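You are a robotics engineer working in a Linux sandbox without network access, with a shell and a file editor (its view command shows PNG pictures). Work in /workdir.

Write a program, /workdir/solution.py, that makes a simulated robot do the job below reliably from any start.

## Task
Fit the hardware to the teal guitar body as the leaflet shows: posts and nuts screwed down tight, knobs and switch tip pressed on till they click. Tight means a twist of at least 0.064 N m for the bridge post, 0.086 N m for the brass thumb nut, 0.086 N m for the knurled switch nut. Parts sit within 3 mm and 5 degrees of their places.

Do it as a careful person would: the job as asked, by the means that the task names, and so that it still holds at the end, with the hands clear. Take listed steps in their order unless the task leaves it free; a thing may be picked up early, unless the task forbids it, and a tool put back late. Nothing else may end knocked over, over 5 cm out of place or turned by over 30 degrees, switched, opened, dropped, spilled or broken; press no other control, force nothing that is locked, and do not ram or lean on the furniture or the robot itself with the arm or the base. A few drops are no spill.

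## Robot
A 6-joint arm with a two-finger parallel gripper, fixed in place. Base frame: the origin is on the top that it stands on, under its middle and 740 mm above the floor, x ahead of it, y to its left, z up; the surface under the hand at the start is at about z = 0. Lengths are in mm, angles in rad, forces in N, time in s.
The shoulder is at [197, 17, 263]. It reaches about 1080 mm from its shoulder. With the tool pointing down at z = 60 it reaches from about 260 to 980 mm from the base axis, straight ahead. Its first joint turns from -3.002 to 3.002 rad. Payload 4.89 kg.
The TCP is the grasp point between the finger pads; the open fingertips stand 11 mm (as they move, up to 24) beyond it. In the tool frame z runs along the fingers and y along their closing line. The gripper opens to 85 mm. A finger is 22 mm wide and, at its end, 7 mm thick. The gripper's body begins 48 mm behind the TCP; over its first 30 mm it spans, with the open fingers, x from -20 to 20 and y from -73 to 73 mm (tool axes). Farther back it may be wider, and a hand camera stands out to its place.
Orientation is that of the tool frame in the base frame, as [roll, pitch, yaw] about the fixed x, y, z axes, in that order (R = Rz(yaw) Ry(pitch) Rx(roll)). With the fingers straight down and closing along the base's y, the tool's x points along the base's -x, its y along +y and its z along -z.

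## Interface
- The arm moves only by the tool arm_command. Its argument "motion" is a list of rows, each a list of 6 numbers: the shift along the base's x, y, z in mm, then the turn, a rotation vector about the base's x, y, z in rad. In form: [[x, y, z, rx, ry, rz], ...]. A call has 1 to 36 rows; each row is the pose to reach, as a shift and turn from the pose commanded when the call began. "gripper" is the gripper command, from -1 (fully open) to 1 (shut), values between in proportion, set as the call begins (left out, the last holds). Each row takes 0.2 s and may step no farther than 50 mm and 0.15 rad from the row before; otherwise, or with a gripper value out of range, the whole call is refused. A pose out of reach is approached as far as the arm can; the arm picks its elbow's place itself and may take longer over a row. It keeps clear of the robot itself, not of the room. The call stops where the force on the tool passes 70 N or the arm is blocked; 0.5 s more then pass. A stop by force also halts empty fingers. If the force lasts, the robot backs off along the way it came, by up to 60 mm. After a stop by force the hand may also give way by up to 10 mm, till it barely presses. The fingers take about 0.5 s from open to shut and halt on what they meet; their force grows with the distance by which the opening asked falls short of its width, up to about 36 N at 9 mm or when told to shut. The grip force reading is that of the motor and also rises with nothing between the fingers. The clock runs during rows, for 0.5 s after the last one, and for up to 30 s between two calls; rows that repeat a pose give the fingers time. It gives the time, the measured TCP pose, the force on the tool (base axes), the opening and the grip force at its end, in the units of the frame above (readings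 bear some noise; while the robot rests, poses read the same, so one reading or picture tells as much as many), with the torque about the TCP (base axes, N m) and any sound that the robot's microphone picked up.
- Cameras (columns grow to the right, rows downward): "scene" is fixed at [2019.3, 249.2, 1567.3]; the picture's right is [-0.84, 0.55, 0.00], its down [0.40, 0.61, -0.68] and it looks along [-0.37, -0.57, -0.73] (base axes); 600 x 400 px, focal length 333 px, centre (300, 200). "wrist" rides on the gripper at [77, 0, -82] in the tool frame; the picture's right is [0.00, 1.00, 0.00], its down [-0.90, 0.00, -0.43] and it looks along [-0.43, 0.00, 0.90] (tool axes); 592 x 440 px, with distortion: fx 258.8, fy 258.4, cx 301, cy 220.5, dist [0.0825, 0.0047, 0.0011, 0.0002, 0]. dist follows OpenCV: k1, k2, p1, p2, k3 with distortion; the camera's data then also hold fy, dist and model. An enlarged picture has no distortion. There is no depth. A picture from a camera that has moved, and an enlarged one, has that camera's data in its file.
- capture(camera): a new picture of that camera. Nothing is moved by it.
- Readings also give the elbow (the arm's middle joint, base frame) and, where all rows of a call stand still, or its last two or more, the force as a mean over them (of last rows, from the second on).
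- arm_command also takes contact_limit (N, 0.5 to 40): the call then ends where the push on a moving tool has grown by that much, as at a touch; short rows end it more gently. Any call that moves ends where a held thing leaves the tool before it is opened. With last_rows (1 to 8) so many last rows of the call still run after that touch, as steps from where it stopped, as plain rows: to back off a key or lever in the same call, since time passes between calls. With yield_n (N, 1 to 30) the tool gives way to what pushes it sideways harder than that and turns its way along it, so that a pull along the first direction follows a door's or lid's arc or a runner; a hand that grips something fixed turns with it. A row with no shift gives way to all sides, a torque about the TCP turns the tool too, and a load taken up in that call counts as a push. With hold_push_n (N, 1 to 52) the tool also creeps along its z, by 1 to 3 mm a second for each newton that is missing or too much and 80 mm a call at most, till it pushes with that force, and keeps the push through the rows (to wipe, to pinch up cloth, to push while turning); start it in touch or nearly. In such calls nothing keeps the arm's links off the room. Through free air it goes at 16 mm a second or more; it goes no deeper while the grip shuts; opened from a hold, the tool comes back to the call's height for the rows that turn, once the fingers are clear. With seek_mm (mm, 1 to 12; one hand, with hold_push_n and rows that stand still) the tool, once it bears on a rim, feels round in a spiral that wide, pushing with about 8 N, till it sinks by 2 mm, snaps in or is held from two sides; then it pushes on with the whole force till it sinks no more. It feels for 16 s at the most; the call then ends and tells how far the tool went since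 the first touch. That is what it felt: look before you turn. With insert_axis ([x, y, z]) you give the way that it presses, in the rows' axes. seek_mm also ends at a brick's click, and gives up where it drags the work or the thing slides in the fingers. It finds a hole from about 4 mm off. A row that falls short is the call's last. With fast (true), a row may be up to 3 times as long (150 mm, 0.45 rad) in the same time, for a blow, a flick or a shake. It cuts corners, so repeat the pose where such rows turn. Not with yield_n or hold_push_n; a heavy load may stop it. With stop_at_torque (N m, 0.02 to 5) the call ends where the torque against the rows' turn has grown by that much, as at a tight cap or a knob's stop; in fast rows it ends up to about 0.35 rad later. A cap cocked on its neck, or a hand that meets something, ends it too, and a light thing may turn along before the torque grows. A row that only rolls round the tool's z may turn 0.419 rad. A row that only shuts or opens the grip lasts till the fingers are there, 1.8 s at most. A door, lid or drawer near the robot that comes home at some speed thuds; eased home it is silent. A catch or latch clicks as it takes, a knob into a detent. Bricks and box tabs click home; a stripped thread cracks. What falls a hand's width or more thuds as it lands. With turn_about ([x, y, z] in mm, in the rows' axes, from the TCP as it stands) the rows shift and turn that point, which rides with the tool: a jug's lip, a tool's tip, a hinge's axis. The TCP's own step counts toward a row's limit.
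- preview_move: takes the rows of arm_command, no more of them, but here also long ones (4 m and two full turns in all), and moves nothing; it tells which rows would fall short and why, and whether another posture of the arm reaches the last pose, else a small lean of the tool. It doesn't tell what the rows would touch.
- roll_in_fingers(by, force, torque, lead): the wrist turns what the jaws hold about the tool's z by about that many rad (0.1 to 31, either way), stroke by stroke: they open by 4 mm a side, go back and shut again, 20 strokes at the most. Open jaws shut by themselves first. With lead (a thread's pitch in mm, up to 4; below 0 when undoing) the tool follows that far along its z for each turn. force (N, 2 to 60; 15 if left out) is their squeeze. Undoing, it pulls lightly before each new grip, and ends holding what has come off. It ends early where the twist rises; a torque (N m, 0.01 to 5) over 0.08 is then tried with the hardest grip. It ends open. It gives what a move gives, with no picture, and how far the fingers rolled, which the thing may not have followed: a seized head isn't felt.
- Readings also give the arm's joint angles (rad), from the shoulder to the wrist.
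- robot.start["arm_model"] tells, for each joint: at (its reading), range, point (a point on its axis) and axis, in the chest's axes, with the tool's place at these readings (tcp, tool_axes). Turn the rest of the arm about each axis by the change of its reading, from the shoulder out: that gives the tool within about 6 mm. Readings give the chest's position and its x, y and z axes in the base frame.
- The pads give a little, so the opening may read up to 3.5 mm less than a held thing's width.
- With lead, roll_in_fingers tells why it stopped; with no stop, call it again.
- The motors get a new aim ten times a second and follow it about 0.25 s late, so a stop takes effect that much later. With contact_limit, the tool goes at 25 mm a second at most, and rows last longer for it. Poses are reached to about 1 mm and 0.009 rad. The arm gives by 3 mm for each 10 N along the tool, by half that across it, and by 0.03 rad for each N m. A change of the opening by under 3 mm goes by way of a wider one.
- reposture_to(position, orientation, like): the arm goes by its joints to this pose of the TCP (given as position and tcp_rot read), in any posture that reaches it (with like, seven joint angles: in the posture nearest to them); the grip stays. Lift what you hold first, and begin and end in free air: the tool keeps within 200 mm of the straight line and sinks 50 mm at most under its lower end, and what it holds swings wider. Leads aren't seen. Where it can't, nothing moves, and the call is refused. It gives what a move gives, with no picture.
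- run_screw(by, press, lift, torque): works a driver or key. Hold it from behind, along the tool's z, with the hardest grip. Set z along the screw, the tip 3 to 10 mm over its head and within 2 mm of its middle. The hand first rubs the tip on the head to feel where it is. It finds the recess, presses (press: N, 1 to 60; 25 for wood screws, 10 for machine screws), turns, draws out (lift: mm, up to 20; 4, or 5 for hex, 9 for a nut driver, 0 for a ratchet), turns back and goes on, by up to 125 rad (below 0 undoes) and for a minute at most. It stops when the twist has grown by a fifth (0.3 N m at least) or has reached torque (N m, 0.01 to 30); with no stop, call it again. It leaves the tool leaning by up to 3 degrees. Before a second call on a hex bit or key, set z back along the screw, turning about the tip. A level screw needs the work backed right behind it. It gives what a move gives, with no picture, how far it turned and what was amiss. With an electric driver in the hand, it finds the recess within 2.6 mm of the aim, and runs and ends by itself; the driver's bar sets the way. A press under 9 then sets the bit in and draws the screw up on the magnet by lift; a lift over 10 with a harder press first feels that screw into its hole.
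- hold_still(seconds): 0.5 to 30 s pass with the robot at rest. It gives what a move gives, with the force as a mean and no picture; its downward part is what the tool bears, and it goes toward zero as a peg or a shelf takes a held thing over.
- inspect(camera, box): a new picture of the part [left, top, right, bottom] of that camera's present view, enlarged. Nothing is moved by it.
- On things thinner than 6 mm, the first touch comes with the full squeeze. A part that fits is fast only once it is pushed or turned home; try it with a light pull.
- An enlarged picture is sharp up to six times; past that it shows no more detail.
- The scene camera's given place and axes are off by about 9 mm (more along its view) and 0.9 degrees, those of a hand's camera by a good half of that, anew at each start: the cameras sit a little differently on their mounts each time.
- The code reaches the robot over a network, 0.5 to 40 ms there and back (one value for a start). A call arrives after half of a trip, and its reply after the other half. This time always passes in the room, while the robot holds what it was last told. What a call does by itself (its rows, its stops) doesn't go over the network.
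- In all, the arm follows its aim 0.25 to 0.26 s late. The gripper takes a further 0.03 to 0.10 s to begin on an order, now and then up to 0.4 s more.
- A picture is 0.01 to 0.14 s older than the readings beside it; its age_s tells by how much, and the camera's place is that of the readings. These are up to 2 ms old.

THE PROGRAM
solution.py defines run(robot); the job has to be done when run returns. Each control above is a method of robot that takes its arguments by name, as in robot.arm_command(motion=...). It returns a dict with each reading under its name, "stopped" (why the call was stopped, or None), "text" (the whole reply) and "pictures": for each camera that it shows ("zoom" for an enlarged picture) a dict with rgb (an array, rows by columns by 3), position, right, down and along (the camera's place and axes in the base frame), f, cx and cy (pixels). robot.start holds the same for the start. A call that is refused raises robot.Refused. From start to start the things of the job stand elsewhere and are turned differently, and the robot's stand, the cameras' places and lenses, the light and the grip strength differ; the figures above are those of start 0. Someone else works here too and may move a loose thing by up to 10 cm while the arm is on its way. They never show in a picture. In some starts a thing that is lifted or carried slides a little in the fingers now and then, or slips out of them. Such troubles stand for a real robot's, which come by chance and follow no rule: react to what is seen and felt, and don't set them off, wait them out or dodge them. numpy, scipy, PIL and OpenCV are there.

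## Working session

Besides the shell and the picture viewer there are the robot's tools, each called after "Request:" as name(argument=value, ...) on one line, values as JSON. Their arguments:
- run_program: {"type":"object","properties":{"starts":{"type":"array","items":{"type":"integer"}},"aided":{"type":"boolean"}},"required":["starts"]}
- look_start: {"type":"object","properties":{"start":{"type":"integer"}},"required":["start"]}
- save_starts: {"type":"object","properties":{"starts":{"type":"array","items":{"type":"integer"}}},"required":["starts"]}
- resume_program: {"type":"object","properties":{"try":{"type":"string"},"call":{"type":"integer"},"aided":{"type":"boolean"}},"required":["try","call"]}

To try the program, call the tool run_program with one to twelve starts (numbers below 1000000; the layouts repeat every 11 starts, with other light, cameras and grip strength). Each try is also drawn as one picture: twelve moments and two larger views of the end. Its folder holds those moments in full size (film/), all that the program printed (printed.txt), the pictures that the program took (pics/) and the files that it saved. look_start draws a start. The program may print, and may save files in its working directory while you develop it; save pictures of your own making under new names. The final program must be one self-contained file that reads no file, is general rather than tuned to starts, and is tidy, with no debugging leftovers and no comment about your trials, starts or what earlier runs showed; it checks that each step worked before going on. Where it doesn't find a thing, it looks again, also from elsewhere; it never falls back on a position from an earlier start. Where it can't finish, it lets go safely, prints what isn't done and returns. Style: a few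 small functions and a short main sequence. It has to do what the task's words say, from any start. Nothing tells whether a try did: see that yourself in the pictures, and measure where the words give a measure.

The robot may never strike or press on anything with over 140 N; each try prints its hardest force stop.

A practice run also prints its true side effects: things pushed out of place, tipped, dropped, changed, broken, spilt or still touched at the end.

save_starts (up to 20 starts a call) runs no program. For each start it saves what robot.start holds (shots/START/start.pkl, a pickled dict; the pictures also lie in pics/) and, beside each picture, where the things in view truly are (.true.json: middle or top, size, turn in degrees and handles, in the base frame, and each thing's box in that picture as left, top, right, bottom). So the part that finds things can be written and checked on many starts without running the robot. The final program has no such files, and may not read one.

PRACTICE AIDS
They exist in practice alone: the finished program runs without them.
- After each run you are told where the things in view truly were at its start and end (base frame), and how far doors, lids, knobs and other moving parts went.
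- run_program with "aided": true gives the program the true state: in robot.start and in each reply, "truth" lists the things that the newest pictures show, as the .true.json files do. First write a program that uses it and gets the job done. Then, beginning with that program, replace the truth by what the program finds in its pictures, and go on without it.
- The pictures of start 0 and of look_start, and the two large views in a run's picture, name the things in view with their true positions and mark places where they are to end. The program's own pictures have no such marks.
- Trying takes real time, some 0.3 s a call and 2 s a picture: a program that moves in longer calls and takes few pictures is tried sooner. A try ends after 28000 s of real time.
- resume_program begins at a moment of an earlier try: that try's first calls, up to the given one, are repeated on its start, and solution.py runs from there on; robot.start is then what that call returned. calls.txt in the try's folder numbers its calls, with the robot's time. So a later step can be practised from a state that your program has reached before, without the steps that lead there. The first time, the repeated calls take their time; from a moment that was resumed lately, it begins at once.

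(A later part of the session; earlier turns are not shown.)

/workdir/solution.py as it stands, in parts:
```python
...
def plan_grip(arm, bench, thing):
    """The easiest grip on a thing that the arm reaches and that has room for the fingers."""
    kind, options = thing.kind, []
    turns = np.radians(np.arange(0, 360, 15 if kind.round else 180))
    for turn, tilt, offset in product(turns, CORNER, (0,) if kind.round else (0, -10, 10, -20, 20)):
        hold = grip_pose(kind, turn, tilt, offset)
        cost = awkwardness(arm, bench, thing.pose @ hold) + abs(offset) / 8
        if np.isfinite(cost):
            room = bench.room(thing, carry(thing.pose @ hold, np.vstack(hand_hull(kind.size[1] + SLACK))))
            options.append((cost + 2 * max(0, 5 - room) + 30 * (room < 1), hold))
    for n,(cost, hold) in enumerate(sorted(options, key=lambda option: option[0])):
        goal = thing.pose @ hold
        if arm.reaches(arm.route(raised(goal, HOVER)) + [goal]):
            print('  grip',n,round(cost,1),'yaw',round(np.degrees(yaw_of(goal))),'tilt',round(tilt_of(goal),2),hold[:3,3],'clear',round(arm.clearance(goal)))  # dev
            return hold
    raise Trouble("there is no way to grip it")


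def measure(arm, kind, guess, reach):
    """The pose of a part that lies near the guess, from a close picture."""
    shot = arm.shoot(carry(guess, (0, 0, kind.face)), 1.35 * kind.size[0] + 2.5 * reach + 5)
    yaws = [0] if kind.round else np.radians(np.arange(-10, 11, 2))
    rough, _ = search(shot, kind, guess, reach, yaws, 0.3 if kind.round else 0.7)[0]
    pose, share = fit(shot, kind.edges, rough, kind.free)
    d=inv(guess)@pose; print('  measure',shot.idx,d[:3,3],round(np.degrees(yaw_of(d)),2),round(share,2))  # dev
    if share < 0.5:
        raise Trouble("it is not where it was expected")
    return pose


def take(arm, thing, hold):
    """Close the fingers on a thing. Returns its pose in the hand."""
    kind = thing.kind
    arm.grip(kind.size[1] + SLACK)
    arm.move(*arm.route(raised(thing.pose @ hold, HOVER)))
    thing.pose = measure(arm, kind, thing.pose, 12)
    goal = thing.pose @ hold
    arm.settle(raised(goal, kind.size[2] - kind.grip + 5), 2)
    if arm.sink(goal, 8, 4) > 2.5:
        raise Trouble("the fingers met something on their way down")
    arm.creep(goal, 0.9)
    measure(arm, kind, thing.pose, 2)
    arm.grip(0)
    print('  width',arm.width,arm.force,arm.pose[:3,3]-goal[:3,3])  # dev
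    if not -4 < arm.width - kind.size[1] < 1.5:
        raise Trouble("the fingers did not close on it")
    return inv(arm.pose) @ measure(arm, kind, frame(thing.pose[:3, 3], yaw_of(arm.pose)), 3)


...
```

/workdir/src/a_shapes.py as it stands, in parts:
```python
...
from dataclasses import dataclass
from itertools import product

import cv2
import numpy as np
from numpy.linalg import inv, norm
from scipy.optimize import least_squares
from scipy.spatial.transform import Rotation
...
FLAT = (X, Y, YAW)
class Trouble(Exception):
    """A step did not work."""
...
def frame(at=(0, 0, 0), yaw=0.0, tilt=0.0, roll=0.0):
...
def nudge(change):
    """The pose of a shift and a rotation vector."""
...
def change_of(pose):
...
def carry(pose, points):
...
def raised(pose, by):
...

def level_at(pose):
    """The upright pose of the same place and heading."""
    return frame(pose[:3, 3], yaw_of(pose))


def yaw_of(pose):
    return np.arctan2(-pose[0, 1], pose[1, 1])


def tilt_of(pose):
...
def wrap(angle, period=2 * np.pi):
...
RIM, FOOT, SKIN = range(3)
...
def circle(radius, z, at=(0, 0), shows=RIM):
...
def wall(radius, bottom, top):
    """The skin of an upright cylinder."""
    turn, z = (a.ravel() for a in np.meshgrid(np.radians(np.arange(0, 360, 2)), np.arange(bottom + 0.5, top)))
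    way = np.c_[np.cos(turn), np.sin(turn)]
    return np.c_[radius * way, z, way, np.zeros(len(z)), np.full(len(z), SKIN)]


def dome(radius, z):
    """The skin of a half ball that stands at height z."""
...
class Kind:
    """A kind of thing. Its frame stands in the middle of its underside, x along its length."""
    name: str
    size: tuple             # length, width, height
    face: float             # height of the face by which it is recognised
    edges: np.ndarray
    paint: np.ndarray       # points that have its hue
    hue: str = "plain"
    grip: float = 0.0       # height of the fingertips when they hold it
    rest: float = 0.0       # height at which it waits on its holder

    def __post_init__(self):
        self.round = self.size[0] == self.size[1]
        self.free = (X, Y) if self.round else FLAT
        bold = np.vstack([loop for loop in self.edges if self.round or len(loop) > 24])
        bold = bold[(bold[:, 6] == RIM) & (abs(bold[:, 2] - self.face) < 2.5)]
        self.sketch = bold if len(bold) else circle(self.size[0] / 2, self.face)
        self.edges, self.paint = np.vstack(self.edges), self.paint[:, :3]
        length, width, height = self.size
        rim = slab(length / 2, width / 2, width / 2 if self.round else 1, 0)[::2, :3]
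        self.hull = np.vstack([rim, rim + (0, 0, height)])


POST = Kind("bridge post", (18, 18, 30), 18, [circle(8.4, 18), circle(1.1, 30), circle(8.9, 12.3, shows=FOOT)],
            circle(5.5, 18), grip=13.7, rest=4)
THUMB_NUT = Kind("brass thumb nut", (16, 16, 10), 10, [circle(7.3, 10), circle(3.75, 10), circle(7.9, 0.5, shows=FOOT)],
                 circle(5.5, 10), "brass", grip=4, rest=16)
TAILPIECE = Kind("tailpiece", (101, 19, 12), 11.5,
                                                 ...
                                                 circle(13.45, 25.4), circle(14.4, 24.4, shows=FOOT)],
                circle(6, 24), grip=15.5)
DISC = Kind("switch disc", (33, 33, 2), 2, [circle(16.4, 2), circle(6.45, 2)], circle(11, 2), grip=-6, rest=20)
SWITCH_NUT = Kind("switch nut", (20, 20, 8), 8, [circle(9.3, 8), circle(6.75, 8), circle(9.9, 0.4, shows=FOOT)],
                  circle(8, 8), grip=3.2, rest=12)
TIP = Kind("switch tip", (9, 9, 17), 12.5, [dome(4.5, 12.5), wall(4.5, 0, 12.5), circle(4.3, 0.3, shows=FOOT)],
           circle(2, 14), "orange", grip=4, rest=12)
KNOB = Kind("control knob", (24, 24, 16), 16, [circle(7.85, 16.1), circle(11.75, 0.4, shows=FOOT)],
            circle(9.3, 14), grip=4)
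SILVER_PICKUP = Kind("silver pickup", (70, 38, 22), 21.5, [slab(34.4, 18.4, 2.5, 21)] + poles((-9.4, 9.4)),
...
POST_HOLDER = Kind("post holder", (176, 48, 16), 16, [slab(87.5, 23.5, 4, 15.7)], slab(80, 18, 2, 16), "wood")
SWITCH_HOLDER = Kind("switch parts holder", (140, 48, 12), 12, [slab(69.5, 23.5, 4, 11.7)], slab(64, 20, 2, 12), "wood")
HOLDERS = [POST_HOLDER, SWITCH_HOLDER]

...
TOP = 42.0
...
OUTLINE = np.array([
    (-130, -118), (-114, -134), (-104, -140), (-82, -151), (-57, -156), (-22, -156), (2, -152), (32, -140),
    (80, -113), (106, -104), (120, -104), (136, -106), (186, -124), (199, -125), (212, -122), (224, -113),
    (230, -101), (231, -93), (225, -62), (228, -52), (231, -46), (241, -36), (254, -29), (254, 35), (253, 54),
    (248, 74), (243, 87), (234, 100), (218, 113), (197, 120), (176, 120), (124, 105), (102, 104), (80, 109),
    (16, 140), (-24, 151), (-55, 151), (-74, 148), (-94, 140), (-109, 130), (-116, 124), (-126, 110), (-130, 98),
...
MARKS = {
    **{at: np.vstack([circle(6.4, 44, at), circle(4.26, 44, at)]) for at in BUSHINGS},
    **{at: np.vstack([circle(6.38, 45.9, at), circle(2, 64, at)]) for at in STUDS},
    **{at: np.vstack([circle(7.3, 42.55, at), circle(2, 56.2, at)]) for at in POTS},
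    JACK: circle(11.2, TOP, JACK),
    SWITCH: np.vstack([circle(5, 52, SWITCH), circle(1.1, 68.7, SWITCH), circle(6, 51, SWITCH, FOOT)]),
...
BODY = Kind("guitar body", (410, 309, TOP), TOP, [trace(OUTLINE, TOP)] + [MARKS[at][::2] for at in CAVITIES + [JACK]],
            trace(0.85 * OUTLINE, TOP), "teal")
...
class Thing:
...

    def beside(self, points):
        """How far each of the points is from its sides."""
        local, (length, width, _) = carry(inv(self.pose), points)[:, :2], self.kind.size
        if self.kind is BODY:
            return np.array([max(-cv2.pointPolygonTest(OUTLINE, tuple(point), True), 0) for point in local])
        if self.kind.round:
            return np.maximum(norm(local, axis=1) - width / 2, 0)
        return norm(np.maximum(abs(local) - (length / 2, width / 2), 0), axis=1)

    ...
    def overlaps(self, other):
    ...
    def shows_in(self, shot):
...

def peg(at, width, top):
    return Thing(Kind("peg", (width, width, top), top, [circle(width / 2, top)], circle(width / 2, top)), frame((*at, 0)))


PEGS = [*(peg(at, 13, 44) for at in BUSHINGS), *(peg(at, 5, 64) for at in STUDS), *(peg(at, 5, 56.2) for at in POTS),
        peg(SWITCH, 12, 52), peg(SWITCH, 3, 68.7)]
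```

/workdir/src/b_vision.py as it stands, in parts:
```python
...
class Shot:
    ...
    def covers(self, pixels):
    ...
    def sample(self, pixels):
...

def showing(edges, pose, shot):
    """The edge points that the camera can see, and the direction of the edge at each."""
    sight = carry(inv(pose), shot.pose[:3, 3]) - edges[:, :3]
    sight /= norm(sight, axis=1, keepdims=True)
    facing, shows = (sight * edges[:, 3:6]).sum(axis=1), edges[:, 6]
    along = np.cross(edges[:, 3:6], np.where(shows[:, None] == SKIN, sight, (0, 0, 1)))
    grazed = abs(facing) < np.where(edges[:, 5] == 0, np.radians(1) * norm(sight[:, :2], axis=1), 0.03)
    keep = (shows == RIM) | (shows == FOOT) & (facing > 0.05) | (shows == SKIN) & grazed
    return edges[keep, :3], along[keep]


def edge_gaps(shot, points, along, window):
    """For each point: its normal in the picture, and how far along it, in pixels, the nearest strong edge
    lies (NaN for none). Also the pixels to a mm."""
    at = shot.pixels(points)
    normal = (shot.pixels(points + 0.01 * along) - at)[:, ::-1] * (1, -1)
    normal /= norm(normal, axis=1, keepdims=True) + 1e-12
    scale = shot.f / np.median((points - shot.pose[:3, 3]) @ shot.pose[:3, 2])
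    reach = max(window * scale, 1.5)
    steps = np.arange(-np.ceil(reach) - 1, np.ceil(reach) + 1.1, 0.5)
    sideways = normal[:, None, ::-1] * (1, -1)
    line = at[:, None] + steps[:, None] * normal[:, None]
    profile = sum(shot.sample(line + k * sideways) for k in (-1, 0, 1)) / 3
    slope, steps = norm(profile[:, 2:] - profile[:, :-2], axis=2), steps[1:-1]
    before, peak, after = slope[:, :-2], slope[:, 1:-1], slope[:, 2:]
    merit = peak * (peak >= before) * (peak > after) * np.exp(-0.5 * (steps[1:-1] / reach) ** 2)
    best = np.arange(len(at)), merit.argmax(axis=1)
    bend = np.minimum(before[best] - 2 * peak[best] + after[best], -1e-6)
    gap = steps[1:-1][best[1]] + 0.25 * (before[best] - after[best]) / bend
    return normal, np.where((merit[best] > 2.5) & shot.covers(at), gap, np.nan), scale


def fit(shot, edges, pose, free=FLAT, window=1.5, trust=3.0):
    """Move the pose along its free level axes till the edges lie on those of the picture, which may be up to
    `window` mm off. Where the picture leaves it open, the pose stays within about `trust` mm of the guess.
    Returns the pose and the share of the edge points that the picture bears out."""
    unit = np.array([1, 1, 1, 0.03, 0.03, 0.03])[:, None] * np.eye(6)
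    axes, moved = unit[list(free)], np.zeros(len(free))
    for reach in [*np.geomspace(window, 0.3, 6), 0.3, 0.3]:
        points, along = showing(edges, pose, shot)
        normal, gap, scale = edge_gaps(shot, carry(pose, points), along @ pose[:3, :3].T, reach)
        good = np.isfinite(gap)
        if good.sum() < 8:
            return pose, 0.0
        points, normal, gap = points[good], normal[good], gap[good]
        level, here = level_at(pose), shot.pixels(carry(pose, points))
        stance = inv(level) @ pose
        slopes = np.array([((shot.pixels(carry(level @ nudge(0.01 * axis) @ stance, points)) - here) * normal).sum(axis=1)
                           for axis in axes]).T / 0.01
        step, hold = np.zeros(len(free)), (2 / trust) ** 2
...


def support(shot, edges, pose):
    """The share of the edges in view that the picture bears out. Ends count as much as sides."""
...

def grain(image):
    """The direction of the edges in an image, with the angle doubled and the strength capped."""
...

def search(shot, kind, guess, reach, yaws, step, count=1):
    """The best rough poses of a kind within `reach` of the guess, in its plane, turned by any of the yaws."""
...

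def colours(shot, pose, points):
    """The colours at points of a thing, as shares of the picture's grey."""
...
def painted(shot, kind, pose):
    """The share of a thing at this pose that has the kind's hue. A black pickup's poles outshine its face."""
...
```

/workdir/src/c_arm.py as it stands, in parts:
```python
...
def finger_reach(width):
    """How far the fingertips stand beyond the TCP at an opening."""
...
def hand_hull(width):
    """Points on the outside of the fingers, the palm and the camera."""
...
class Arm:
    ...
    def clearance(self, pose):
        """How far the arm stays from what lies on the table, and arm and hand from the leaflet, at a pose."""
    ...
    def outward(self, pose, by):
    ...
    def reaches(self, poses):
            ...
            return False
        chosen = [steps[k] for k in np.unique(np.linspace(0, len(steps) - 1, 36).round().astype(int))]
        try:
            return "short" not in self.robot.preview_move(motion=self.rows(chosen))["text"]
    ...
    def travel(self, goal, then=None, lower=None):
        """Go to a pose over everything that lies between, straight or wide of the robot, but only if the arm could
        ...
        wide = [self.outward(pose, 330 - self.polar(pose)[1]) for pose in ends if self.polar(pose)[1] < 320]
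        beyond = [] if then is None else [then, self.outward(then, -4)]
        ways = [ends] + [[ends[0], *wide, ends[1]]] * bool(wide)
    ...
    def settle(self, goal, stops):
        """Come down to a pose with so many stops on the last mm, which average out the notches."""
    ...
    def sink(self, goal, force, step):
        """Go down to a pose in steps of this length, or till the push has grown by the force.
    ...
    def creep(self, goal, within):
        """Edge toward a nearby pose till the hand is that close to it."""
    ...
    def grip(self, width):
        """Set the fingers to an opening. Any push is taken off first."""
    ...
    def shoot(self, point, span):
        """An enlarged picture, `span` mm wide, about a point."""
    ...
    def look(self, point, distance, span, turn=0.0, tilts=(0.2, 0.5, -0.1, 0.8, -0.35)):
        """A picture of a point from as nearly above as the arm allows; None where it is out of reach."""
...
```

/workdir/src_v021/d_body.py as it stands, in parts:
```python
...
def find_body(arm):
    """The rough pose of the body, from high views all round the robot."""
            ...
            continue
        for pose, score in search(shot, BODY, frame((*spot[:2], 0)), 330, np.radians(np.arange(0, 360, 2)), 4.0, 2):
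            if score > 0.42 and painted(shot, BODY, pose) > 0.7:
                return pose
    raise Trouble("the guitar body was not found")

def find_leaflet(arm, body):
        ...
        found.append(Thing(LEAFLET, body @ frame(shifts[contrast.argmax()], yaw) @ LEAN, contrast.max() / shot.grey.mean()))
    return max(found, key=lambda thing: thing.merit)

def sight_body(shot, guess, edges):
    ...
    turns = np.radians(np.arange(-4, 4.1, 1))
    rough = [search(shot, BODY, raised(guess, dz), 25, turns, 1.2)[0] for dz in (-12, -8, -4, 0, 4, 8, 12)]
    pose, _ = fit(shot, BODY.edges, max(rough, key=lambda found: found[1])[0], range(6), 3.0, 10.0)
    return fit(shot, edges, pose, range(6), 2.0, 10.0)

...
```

View /workdir/v/a.png

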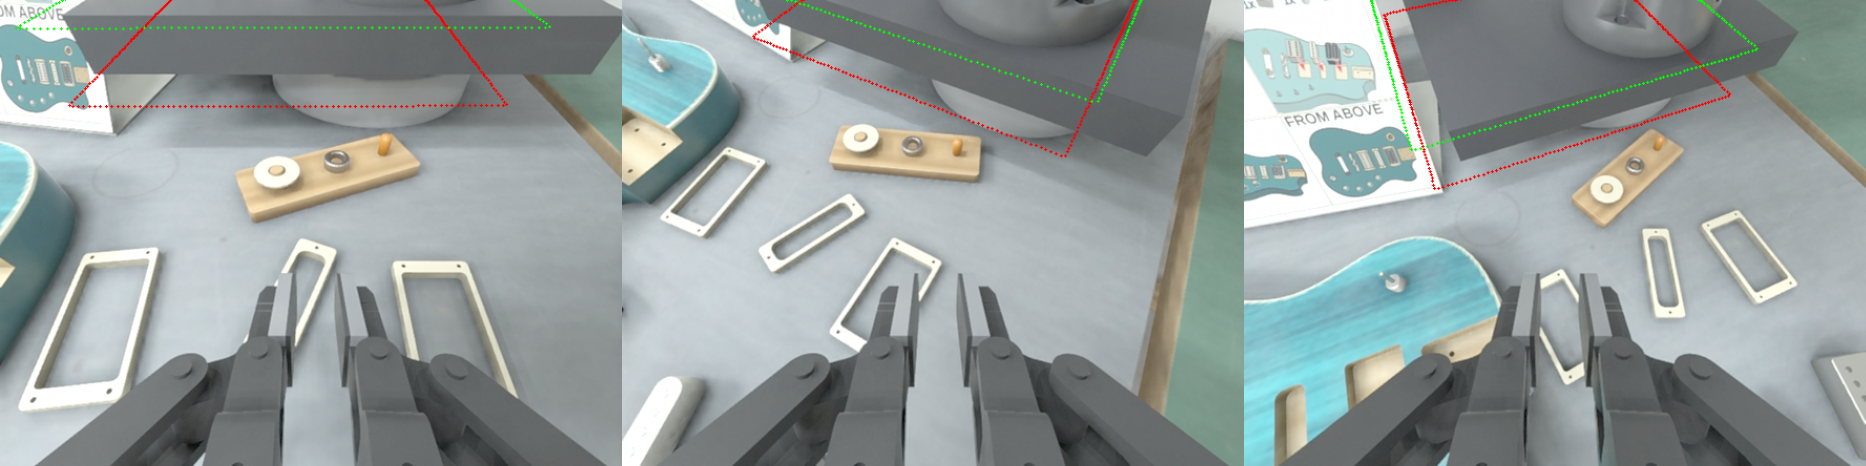

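```bash
cd /workdir && python - <<'F'
def edit(p):
    global s,path
    path=p; s=open(p).read()
def rep(a,b):
    global s
    assert s.count(a)==1,(s.count(a),a)
    s=s.replace(a,b)
def cut(a,b,new):
    global s
    i=s.index(a); j=s.index(b,i) if b else len(s)
    s=s[:i]+new+s[j:]
def save(): open(path,'w').write(s)

edit('src/a_shapes.py')
rep("np.radians(np.arange(0, 360, 2)), np.arange(bottom + 0.5, top)","np.radians(np.arange(0, 360, 4)), np.arange(bottom + 0.5, top)")
rep('''    rest: float = 0.0       # height at which it waits on its holder
''','''    rest: float = 0.0       # height at which it waits on its holder
    drums: tuple = ()       # the cylinders that it is made of, the widest first: radius, bottom, top
    topples: tuple = ()     # the angles from upright at which it can come to lie
''')
rep('''        self.edges, self.paint = np.vstack(self.edges), self.paint[:, :3]
''','''        self.edges, self.paint = np.vstack(self.edges), self.paint[:, :3]
        self.outline = np.vstack([self.edges[self.edges[:, 6] != FOOT]] + [wall(*drum) for drum in self.drums]
                                 + [circle(radius - 0.2, z) for radius, *ends in self.drums for z in ends])
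''')
rep("circle(5.5, 18), grip=13.7, rest=4)","circle(5.5, 18), grip=13.7, rest=4, drums=((9, 12, 18), (4, 0, 12), (2, 18, 30)), topples=(1.17, 1.57, 2.1))")
rep('"brass", grip=4, rest=16)','"brass", grip=4, rest=16, drums=((8, 0, 10),), topples=(1.57,))')
rep("circle(6, 24), grip=15.5)","circle(6, 24), grip=15.5, drums=((14.5, 20, 25.4), (10.7, 0, 20)), topples=(1.38,))")
rep("circle(8, 8), grip=3.2, rest=12)","circle(8, 8), grip=3.2, rest=12, drums=((10, 0, 8),), topples=(1.57,))")
rep('[dome(4.5, 12.5), wall(4.5, 0, 12.5), circle(4.3, 0.3, shows=FOOT)]','[dome(4.5, 12.5), wall(4.5, 0, 12.5), circle(4.3, 0.3, shows=FOOT)]')
rep('"orange", grip=4, rest=12)','"orange", grip=4, rest=12, drums=((4.5, 0, 12.5),), topples=(1.57,))')
rep("circle(9.3, 14), grip=4)","circle(9.3, 14), grip=4, drums=((12, 0, 16),), topples=(1.57, 3.14))")
rep("HOLDERS = [POST_HOLDER, SWITCH_HOLDER]","HOLDER_OF = {POST: POST_HOLDER, THUMB_NUT: POST_HOLDER, DISC: SWITCH_HOLDER, SWITCH_NUT: SWITCH_HOLDER, TIP: SWITCH_HOLDER}")
rep('''    def beside(self, points):
''','''    def turned(self, yaw):
        about = frame(self.middle)
        return Thing(self.kind, about @ frame(yaw=yaw) @ inv(about) @ self.pose)

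    def beside(self, points):
''')
rep('''def peg(at, width, top):
''','''def lying(kind, point, pitch=0.0):
    """A thing that lies on a point of a level floor, toppled by the pitch."""
    pose = frame(tilt=-pitch) @ frame((0, 0, -kind.size[2] / 2))
    lowest = carry(pose, kind.outline[:, :3] if pitch else kind.hull)[:, 2].min()
    return Thing(kind, raised(frame(point) @ pose, -lowest))


def peg(at, width, top):
''')
save()

edit('src/b_vision.py')
rep("np.radians(1) * norm(sight","np.radians(2) * norm(sight")
rep('''def showing(edges, pose, shot):
''','''def unhidden(thing, shot):
    """The edges by which a thing is known. Of a toppled one, those that it does not hide itself."""
    kind = thing.kind
    if thing.upright:
        return kind.edges
    sight = carry(inv(thing.pose), shot.pose[:3, 3]) - (0, 0, kind.size[2] / 2)
    sight /= norm(sight)
    edges = kind.outline[(kind.outline[:, 6] != SKIN) | (abs(kind.outline[:, 3:6] @ sight) < 0.2)]
    probes = edges[:, None, :3] + np.outer((0.7, 1.5, 3, 6, 12), sight)
    out, z = norm(probes[..., :2], axis=2), probes[..., 2]
    return edges[~np.any([(out < radius - 0.5) & (z > bottom) & (z < top - 0.2) for radius, bottom, top in kind.drums], axis=(0, 2))]


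def showing(edges, pose, shot):
''')
cut('def fit(shot','def support(','''def misfit(shot, edges, pose, axes, reach):
    """How far the edges of the picture lie from those of the pose, in pixels, how that changes along each
    of the level axes, and what gap is too large to trust."""
    points, along = showing(edges, pose, shot)
    normal, gap, scale = edge_gaps(shot, carry(pose, points), along @ pose[:3, :3].T, reach)
    good = np.isfinite(gap)
    here, *there = (shot.pixels(carry(shifted(pose, 0.01 * axis), points[good])) for axis in (np.zeros(6), *axes))
    slopes = ((there - here) * normal[good]).sum(axis=2).T / 0.01
    return gap[good], slopes, np.full(good.sum(), max(0.3 * reach * scale, 0.5))


def fit_views(views, pose, free, window, trust):
    """Move the pose along its free axes till, in each view (a picture and the edges to expect in it), the edges
    lie on those of the picture, which may be up to `window` mm off. Where the pictures leave it open, the pose
    stays within about `trust` mm of the guess. Returns the pose and the share of the edges that is borne out."""
    axes, moved = np.diag([1, 1, 1, 0.03, 0.03, 0.03])[list(free)], np.zeros(len(free))
    for reach in [*np.geomspace(window, 0.3, 6), 0.3, 0.3]:
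        gap, slopes, doubt = map(np.concatenate, zip(*(misfit(*view, pose, axes, reach) for view in views)))
        if len(gap) < 8:
            return pose, 0.0
        step, hold = np.zeros(len(free)), (2 / trust) ** 2
        for _ in range(6):
            weight = 1 / (1 + ((gap - slopes @ step) / doubt) ** 2)
            step = np.linalg.solve(slopes.T * weight @ slopes + hold * np.eye(len(free)),
                                   slopes.T @ (weight * gap) - hold * moved)
        pose, moved = shifted(pose, step @ axes), moved + step
    return pose, min(support(*view, pose) for view in views)


def fit(shot, edges, pose, free=FLAT, window=1.5, trust=3.0):
    return fit_views([(shot, edges)], pose, free, window, trust)


def best(fits):
    return max(fits, key=lambda found: found[1])


''')
cut('def search(shot','def colours(','''def shadow(thing, shot, height):
    """The bold edges of a thing as the camera sees them on a level: their places and directions."""
    points, along = showing(thing.kind.sketch if thing.upright else unhidden(thing, shot), thing.pose, shot)
    eye = shot.pose[:3, 3]
    rays = carry(thing.pose, np.array([points, points + 0.1 * along])) - eye
    here, ahead = eye[:2] + rays[..., :2] * (height - eye[2]) / rays[..., 2:]
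    return here, np.arctan2(*(ahead - here).T[::-1])


def search(shot, guesses, reach, step, count=1):
    """The best rough places of a thing that lies like one of the guesses, but up to `reach` mm off."""
    middle = carry(guesses[0].pose, (0, 0, guesses[0].kind.face)) if guesses[0].upright else guesses[0].middle
    shadows = [shadow(guess, shot, middle[2]) for guess in guesses]
    radius = int(max(abs(places - middle[:2]).max() for places, _ in shadows) / step) + 2
    line = np.arange(-int(reach / step) - radius, int(reach / step) + radius + 1) * step
    pixels = shot.pixels(middle + np.dstack([*np.meshgrid(line, line), np.zeros((len(line), len(line)))]))
    picture = grain(shot.sample(pixels)) * shot.covers(pixels)[..., None].astype(np.float32)
    scores = []
    for places, angles in shadows:
        column, row = np.round((places - middle[:2]) / step).astype(int).T + radius
        stencil = np.zeros((2 * radius + 1, 2 * radius + 1, 2), np.float32)
        np.add.at(stencil, (row, column), -np.c_[np.cos(2 * angles), np.sin(2 * angles)] / len(angles))
        scores.append(cv2.matchTemplate(picture, stencil, cv2.TM_CCORR))
    score, which = np.max(scores, axis=0), np.argmax(scores, axis=0)
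    found = []
    for _ in range(count):
        row, column = np.unravel_index(score.argmax(), score.shape)
        guess, shift = guesses[which[row, column]], frame((line[column + radius], line[row + radius], 0))
        found.append(Thing(guess.kind, shift @ guess.pose, float(score[row, column])))
        cv2.circle(score, (int(column), int(row)), int(0.6 * guess.kind.size[1] / step), -1, -1)
    return found


def locate(shot, guess, reach, turn=10):
    """A thing as it shows in a close picture, up to `reach` mm and `turn` degrees from the guess.
    Its merit is over 1 where it is truly there."""
    kind, aimless = guess.kind, guess.kind.round and abs(guess.pose[2, 2]) > 0.9
    yaws = [0] if aimless else np.radians(np.arange(-turn, turn + 1, 5 if kind.round else 2))
    rough = search(shot, [guess.turned(yaw) for yaw in yaws], reach, 0.3 if kind.round else 0.7)[0]
    pose, share = best(fit(shot, unhidden(rough, shot), rough.pose, (X, Y) if aimless else FLAT, window) for window in (0.7, 1.5))
    return Thing(kind, pose, rough.merit + share)


''')
save()

edit('src/a_shapes.py')
cut('def level_at(pose)','def yaw_of','''def shifted(pose, change):
    """A pose after a shift and turn along level axes that have its place and heading."""
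    level = frame(pose[:3, 3], yaw_of(pose))
    return level @ nudge(change) @ inv(level) @ pose


''')
save()

edit('src/c_arm.py')
rep('''        chosen = [steps[k] for k in np.unique(np.linspace(0, len(steps) - 1, 36).round().astype(int))]
''','''        chosen = [steps[k] for k in np.unique(np.linspace(0, len(steps) - 1, 35).astype(int))[:-1]] + steps[-2:]
''')
rep("beyond = [] if then is None else [then, self.outward(then, -4)]","beyond = [] if then is None else [raised(self.outward(then, -3), by) for by in (0, 15)]")
save()

edit('src/d_body.py')
rep('''        for pose, score in search(shot, BODY, frame((*spot[:2], 0)), 330, np.radians(np.arange(0, 360, 2)), 4.0, 2):
            if score > 0.42 and painted(shot, BODY, pose) > 0.7:
                return pose
''','''        guesses = [Thing(BODY, frame((*spot[:2], 0), yaw)) for yaw in np.radians(np.arange(0, 360, 2))]
        for body in search(shot, guesses, 330, 4.0, 2):
            if body.merit > 0.42 and painted(shot, BODY, body.pose) > 0.7:
                return body.pose
''')
rep('''    rough = [search(shot, BODY, raised(guess, dz), 25, turns, 1.2)[0] for dz in (-12, -8, -4, 0, 4, 8, 12)]
    pose, _ = fit(shot, BODY.edges, max(rough, key=lambda found: found[1])[0], range(6), 3.0, 10.0)
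''','''    rough = [search(shot, [Thing(BODY, guess @ frame((0, 0, z), yaw)) for yaw in turns], 25, 1.2)[0] for z in range(-12, 13, 4)]
    pose, _ = fit(shot, BODY.edges, max(rough, key=merit).pose, range(6), 3.0, 10.0)
''')
rep("max(found, key=lambda thing: thing.merit)","max(found, key=merit)")
save()
edit('src/a_shapes.py')
rep("from itertools import product\n","from itertools import product\nfrom operator import attrgetter\n")
rep("def lying(kind",'''merit = attrgetter("merit")


def lying(kind''')
rep("from scipy.optimize","from scipy.ndimage import maximum_filter1d\nfrom scipy.optimize")
save()
edit('src/b_vision.py')
s=s.replace("merit = peak *","weight = peak *").replace("best = np.arange(len(at)), merit.argmax(axis=1)","top = np.arange(len(at)), weight.argmax(axis=1)")
rep('''    bend = np.minimum(before[best] - 2 * peak[best] + after[best], -1e-6)
    gap = steps[1:-1][best[1]] + 0.25 * (before[best] - after[best]) / bend
    return normal, np.where((merit[best] > 2.5)''','''    bend = np.minimum(before[top] - 2 * peak[top] + after[top], -1e-6)
    gap = steps[1:-1][top[1]] + 0.25 * (before[top] - after[top]) / bend
    return normal, np.where((weight[top] > 2.5)''')
save()
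F
cat > src/e_bench.py <<'F'
# ---------------------------------------------------------------- what lies where

# Spots about the body at which loose things are looked for, and spots for what has gone astray.
SPOTS = [(-290, -70), (-260, 140), (380, 100), (400, -70), (-190, -20), (-160, 200), (490, 20), (-400, -40)]
FAR_SPOTS = list(product((-30, 150, -210, 330, -390, 510), (-110, 90)))


def recognise(shot, kind, middle, reach):
    """The things of a kind that may stand in their usual way within `reach` of a point."""
    guess = lying(kind, (*middle[:2], kind.rest))
    guesses = [guess] if kind.round else [guess.turned(yaw) for yaw in np.radians(np.arange(0, 180, 4))]
    for rough in search(shot, guesses, reach, 0.8 if kind.round else 1.7, 6):
        if rough.merit > 0.3 and rough.shows_in(shot):
            pose, share = fit(shot, kind.edges, rough.pose, kind.free, 2.5)
            if share > 0.6 and rough.merit + share > 1.25 and painted(shot, kind, pose) > 0.5:
                yield Thing(kind, pose, rough.merit + share)


class Bench:
    """The body, what is fitted to it, and the loose things as they were last seen."""

    def __init__(self, arm, body, kinds):
        self.arm, self.body = arm, body
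        self.loose = Counter(kinds + [POST_HOLDER, SWITCH_HOLDER])
        self.things, self.tried, self.grips = [], [], []
        self.fitted, self.marks = list(PEGS), np.vstack(list(MARKS.values()))      # in the body's frame

    def fixtures(self):
        return [Thing(BODY, self.body)] + [Thing(thing.kind, self.body @ thing.pose) for thing in self.fitted]

    def all(self, kind):
        return [thing for thing in self.things if thing.kind is kind]

    def has_place(self, thing):
        """Whether a thing can stand there beside those already known: on its holder, or else free on the table."""
        if any(old.kind is thing.kind and norm(old.middle - thing.middle) < 6 for old in self.tried):
            return False
        under = [other for other in self.things + [Thing(BODY, self.body)] if thing.overlaps(other)]
        return len(self.all(thing.kind)) < self.loose[thing.kind] and under == self.all(HOLDER_OF.get(thing.kind))

    def survey(self):
        """Look round the body till all loose things are well seen."""
        seen, self.things = [], []
        for spot in SPOTS:
            wanted = [kind for kind, count in self.loose.items() if sum(thing.merit > 1.5 for thing in self.all(kind)) < count]
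            point = carry(self.body, (*spot, 10))
            shot = self.arm.look(point, 330, 390) if wanted else None
            if shot:
                seen += [thing for kind in wanted for thing in recognise(shot, kind, point, 220)]
                self.things = []
                for thing in sorted(seen, key=lambda thing: (thing.kind in HOLDER_OF, -thing.merit)):
                    self.things += [thing] * self.has_place(thing)
        print('survey',[(t.kind.name,t.pose[:3,3].round(1).tolist(),round(t.merit,2)) for t in self.things])  # dev
        print('  missing',[k.name for k,c in self.loose.items() if len(self.all(k))<c])  # dev

    def hunt(self, kind, point):
        return None

    def find(self, kind, near=None):
        """Take a loose part of a kind off the list: the one near a point, where it was lost, else any."""
        thing = None if near is None else self.hunt(kind, near)
        if not thing and (near is not None or not self.all(kind)):
            self.survey()
        thing = thing or max(self.all(kind), key=merit, default=None)
        for point in [holder.middle for holder in self.all(HOLDER_OF.get(kind))] + [carry(self.body, (*spot, 0)) for spot in FAR_SPOTS]:
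            thing = thing or self.hunt(kind, point)
        if not thing:
            raise Trouble("it was not found")
        self.things = [other for other in self.things if other is not thing]
        self.tried.append(thing)
        return thing

    def crowding(self, points):
        """A cost for how near the points come to other things; high where they touch one."""
        points = points + (0, 0, 1)
        gaps = [other.gaps(points).min() for other in self.things + self.fixtures() + [self.arm.leaflet]] + [points[:, 2].min()]
        return sum(2 * max(0, 5 - gap) + 30 * (gap < 0.3) for gap in gaps)

    def lowered(self, way, hull):
        """A way at the least heights at which a hull, in the hand's frame, passes over everything."""
        steps, fixtures, needs = [self.arm.aim] + self.arm.path(way[1:], 22), self.fixtures(), []
        for pose in steps:
            points = carry(pose, hull)
            floor = np.max([np.where(thing.beside(points) < 12, max(thing.top, 30), 30) for thing in fixtures], axis=0)
            needs.append(pose[2, 3] + (floor + 8 - points[:, 2]).max())
        heights = [*maximum_filter1d(needs, 3), needs[-1]]
        return [raised(pose, height - pose[2, 3]) for pose, height in zip(steps + steps[-1:], heights)]

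    def sight(self, shot):
        """Note the body's pose as it shows in a close picture. Returns whether it showed."""
        body, share = best(fit(shot, self.marks, self.body, FLAT, window) for window in (1.5, 5))
        seen = share > (0.3 if abs(carry(body, OUTLINE @ np.eye(2, 3)) - carry(self.body, OUTLINE @ np.eye(2, 3))).max() < 3 else 0.45)
        d=inv(self.body)@body; print('  body',shot.idx,d[:2,3],round(np.degrees(yaw_of(d)),2),round(share,2),body[:2,3],round(np.degrees(yaw_of(body)),2))  # dev
        if seen:
            self.body = body
        return seen

    def relocate(self):
        """Find the body anew."""
        rough = find_body(self.arm)
        shot = self.arm.look(carry(rough, (30, -25, TOP)), 230, 300, tilts=(0.4, 0.2, 0.6))
        pose, share = fit(shot, self.marks, raised(rough, self.body[2, 3]), FLAT, 5.0, 10.0) if shot else (rough, 0)
        print('  relocate',pose[:3,3],np.degrees(yaw_of(pose)),share)  # dev
        if share < 0.45:
            raise Trouble("the body's marks were not seen")
        self.body = pose

    def mount(self, thing):
        """Note a part, in the body's frame, as fitted: its edges replace the marks that it hides."""
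        edges, turn = thing.kind.edges[thing.kind.edges[:, 6] == RIM], thing.pose[:3, :3]
        edges = np.c_[carry(thing.pose, edges[:, :3]), edges[:, 3:6] @ turn.T, edges[:, 6]]
        self.marks = np.vstack([self.marks[thing.gaps(self.marks[:, :3]) > 2], edges])
        self.fitted.append(thing)
        self.loose[thing.kind] -= 1
F
cat > src/f_pick.py <<'F'
# ---------------------------------------------------------------- picking up

SLACK = 7.0     # how much wider than a part the fingers open
HOVER = 60.0    # distance from which a part is measured
STOOP = -0.37   # the tilt of the hand at which it takes a toppled part
# Tilts of the hand, and how far from the pads' lowest end it holds a part at each.
CORNER = {0: 11, 0.2: 5, 0.4: 3.2, 0.6: 2.2, 0.75: 0, 0.95: -2}


def upright_grips(kind, tilts):
    """Poses of the hand in the frame of an upright part, each with a cost."""
    turns = np.radians(np.arange(0, 360, 15 if kind.round else 180))
    offsets, heights = (0,) if kind.round else (0, -10, 10, -20, 20), {kind.grip, max(kind.grip, -0.4)}
    for turn, tilt, offset, height in product(turns, tilts, offsets, heights):
        corner = frame(yaw=turn) @ frame((offset + CORNER[tilt], 0, height), 0, tilt)
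        yield abs(offset) / 8 + 3 * (height - kind.grip), corner @ frame((-11, 0, finger_reach(kind.size[1])))


def toppled_grips(thing):
    """Poses of the hand in the frame of a toppled part. The hand leans toward the part's top, so that it can
    turn it upright, and holds it as far from the pads' lowest corner as the floor allows."""
    radius, bottom, top = thing.kind.drums[0]
    on_its_head = thing.pose[2, 2] < -0.9
    spot = carry(thing.pose, (0, 0, bottom + 1.5 if thing.pose[2, 2] < -0.2 else top - 1.5))
    floor = carry(thing.pose, thing.kind.outline[:, :3])[:, 2].min()
    depth = 1.3 + radius / 5
    across = min(17, (spot[2] - floor - 0.6 - depth * np.cos(STOOP)) / np.sin(-STOOP))
    for turn in np.radians(np.arange(0, 360, 30)) if on_its_head else [0]:
        hand = frame(spot, yaw_of(thing.pose) + turn, STOOP) @ frame((11 - across, 0, finger_reach(2 * radius) - depth))
        yield 0, inv(thing.pose) @ hand


def awkwardness(arm, bench, pose):
    """Low where the hand is upright and the camera, or the wrist of a tilted hand, is on the knobs' side of
    the body, away from the leaflet. Infinite where the arm has no room, or the wrist is too near or too far."""
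    if not 215 < norm(carry(pose, (0, 0, 242))[:2] - arm.axis) < 920 or arm.clearance(pose) < 0:
        return np.inf
    tilt = tilt_of(pose)
    away = yaw_of(bench.body) + (np.pi / 2 if tilt < 0.15 else -np.pi / 2)
    return 12 * abs(tilt) + abs(wrap(yaw_of(pose) - away))


def approach(arm, bench, thing, tilts):
    """Bring the open hand near a thing, for the easiest grip that has room and was not tried before.
    Returns the hand's pose in the thing's frame at that grip."""
    hull, options = hand_hull(thing.kind.size[1] + SLACK), []
    for cost, hold in upright_grips(thing.kind, tilts) if thing.upright else toppled_grips(thing):
        goal = thing.pose @ hold
        cost += awkwardness(arm, bench, goal)
        if np.isfinite(cost):
            tried = sum(norm(change_of(inv(old) @ goal) / (8, 8, 8, 0.4, 0.4, 0.4)) < 1 for old in bench.grips)
            options.append((cost + 4 * tried + bench.crowding(carry(goal, hull)), hold))
    arm.grip(thing.kind.size[1] + SLACK)
    for cost, hold in sorted(options, key=lambda option: option[0]):
        goal = thing.pose @ hold
        if arm.travel(goal @ frame((0, 0, HOVER)), goal):
            print('  grip',round(cost,1),'of',round(min(o[0] for o in options),1),'yaw',round(np.degrees(yaw_of(goal))),'tilt',round(tilt_of(goal),2),hold[:3,3],'clear',round(arm.clearance(goal)))  # dev
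            bench.grips.append(goal)
            return hold
    raise Trouble("there is no way to grip it")


def measure(arm, guess, reach):
    """The pose of a part that lies near the guess, from a close picture."""
    shot = arm.shoot(guess.middle, 1.35 * max(guess.kind.size) + 2.5 * reach + 5)
    thing = locate(shot, guess, reach)
    print('  measure',shot.idx,thing.middle-guess.middle,round(np.degrees(wrap(yaw_of(thing.pose)-yaw_of(guess.pose))),2),round(thing.merit,2))  # dev
    if thing.merit < 0.95:
        raise Trouble("it is not where it was expected")
    return thing.pose


def take(arm, bench, thing, tilts=tuple(CORNER)):
    """Close the fingers on a thing. Returns its pose in the hand."""
    kind = thing.kind
    hold = approach(arm, bench, thing, tilts)
    thing.pose = measure(arm, thing, 12)
    goal = thing.pose @ hold
    arm.settle(goal @ frame((0, 0, 20)), 2)
    if all(arm.sink(goal, 8, step) > 2 for step in (4, 1)):
        raise Trouble("the fingers met something on their way down")
    arm.creep(goal, 0.9)
    measure(arm, thing, 2)
    arm.grip(0)
    print('  width',arm.width,arm.push,arm.pose[:3,3]-goal[:3,3])  # dev
    if not -4 < arm.width - kind.size[1] < 1.5:
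        raise Trouble("the fingers did not close on it")
    arm.load, arm.clicked = kind.size[1], False
    return inv(arm.pose) @ measure(arm, Thing(kind, arm.pose @ frame((0, 0, 0)) @ squared(inv(arm.pose) @ thing.pose)), 3)


def squared(held):
    """A part's pose in the hand once the pads have turned it square to them."""
    side = held[:3, 1] * np.sign(held[1, 1])
    return held
F
```

```text
(no output)
```

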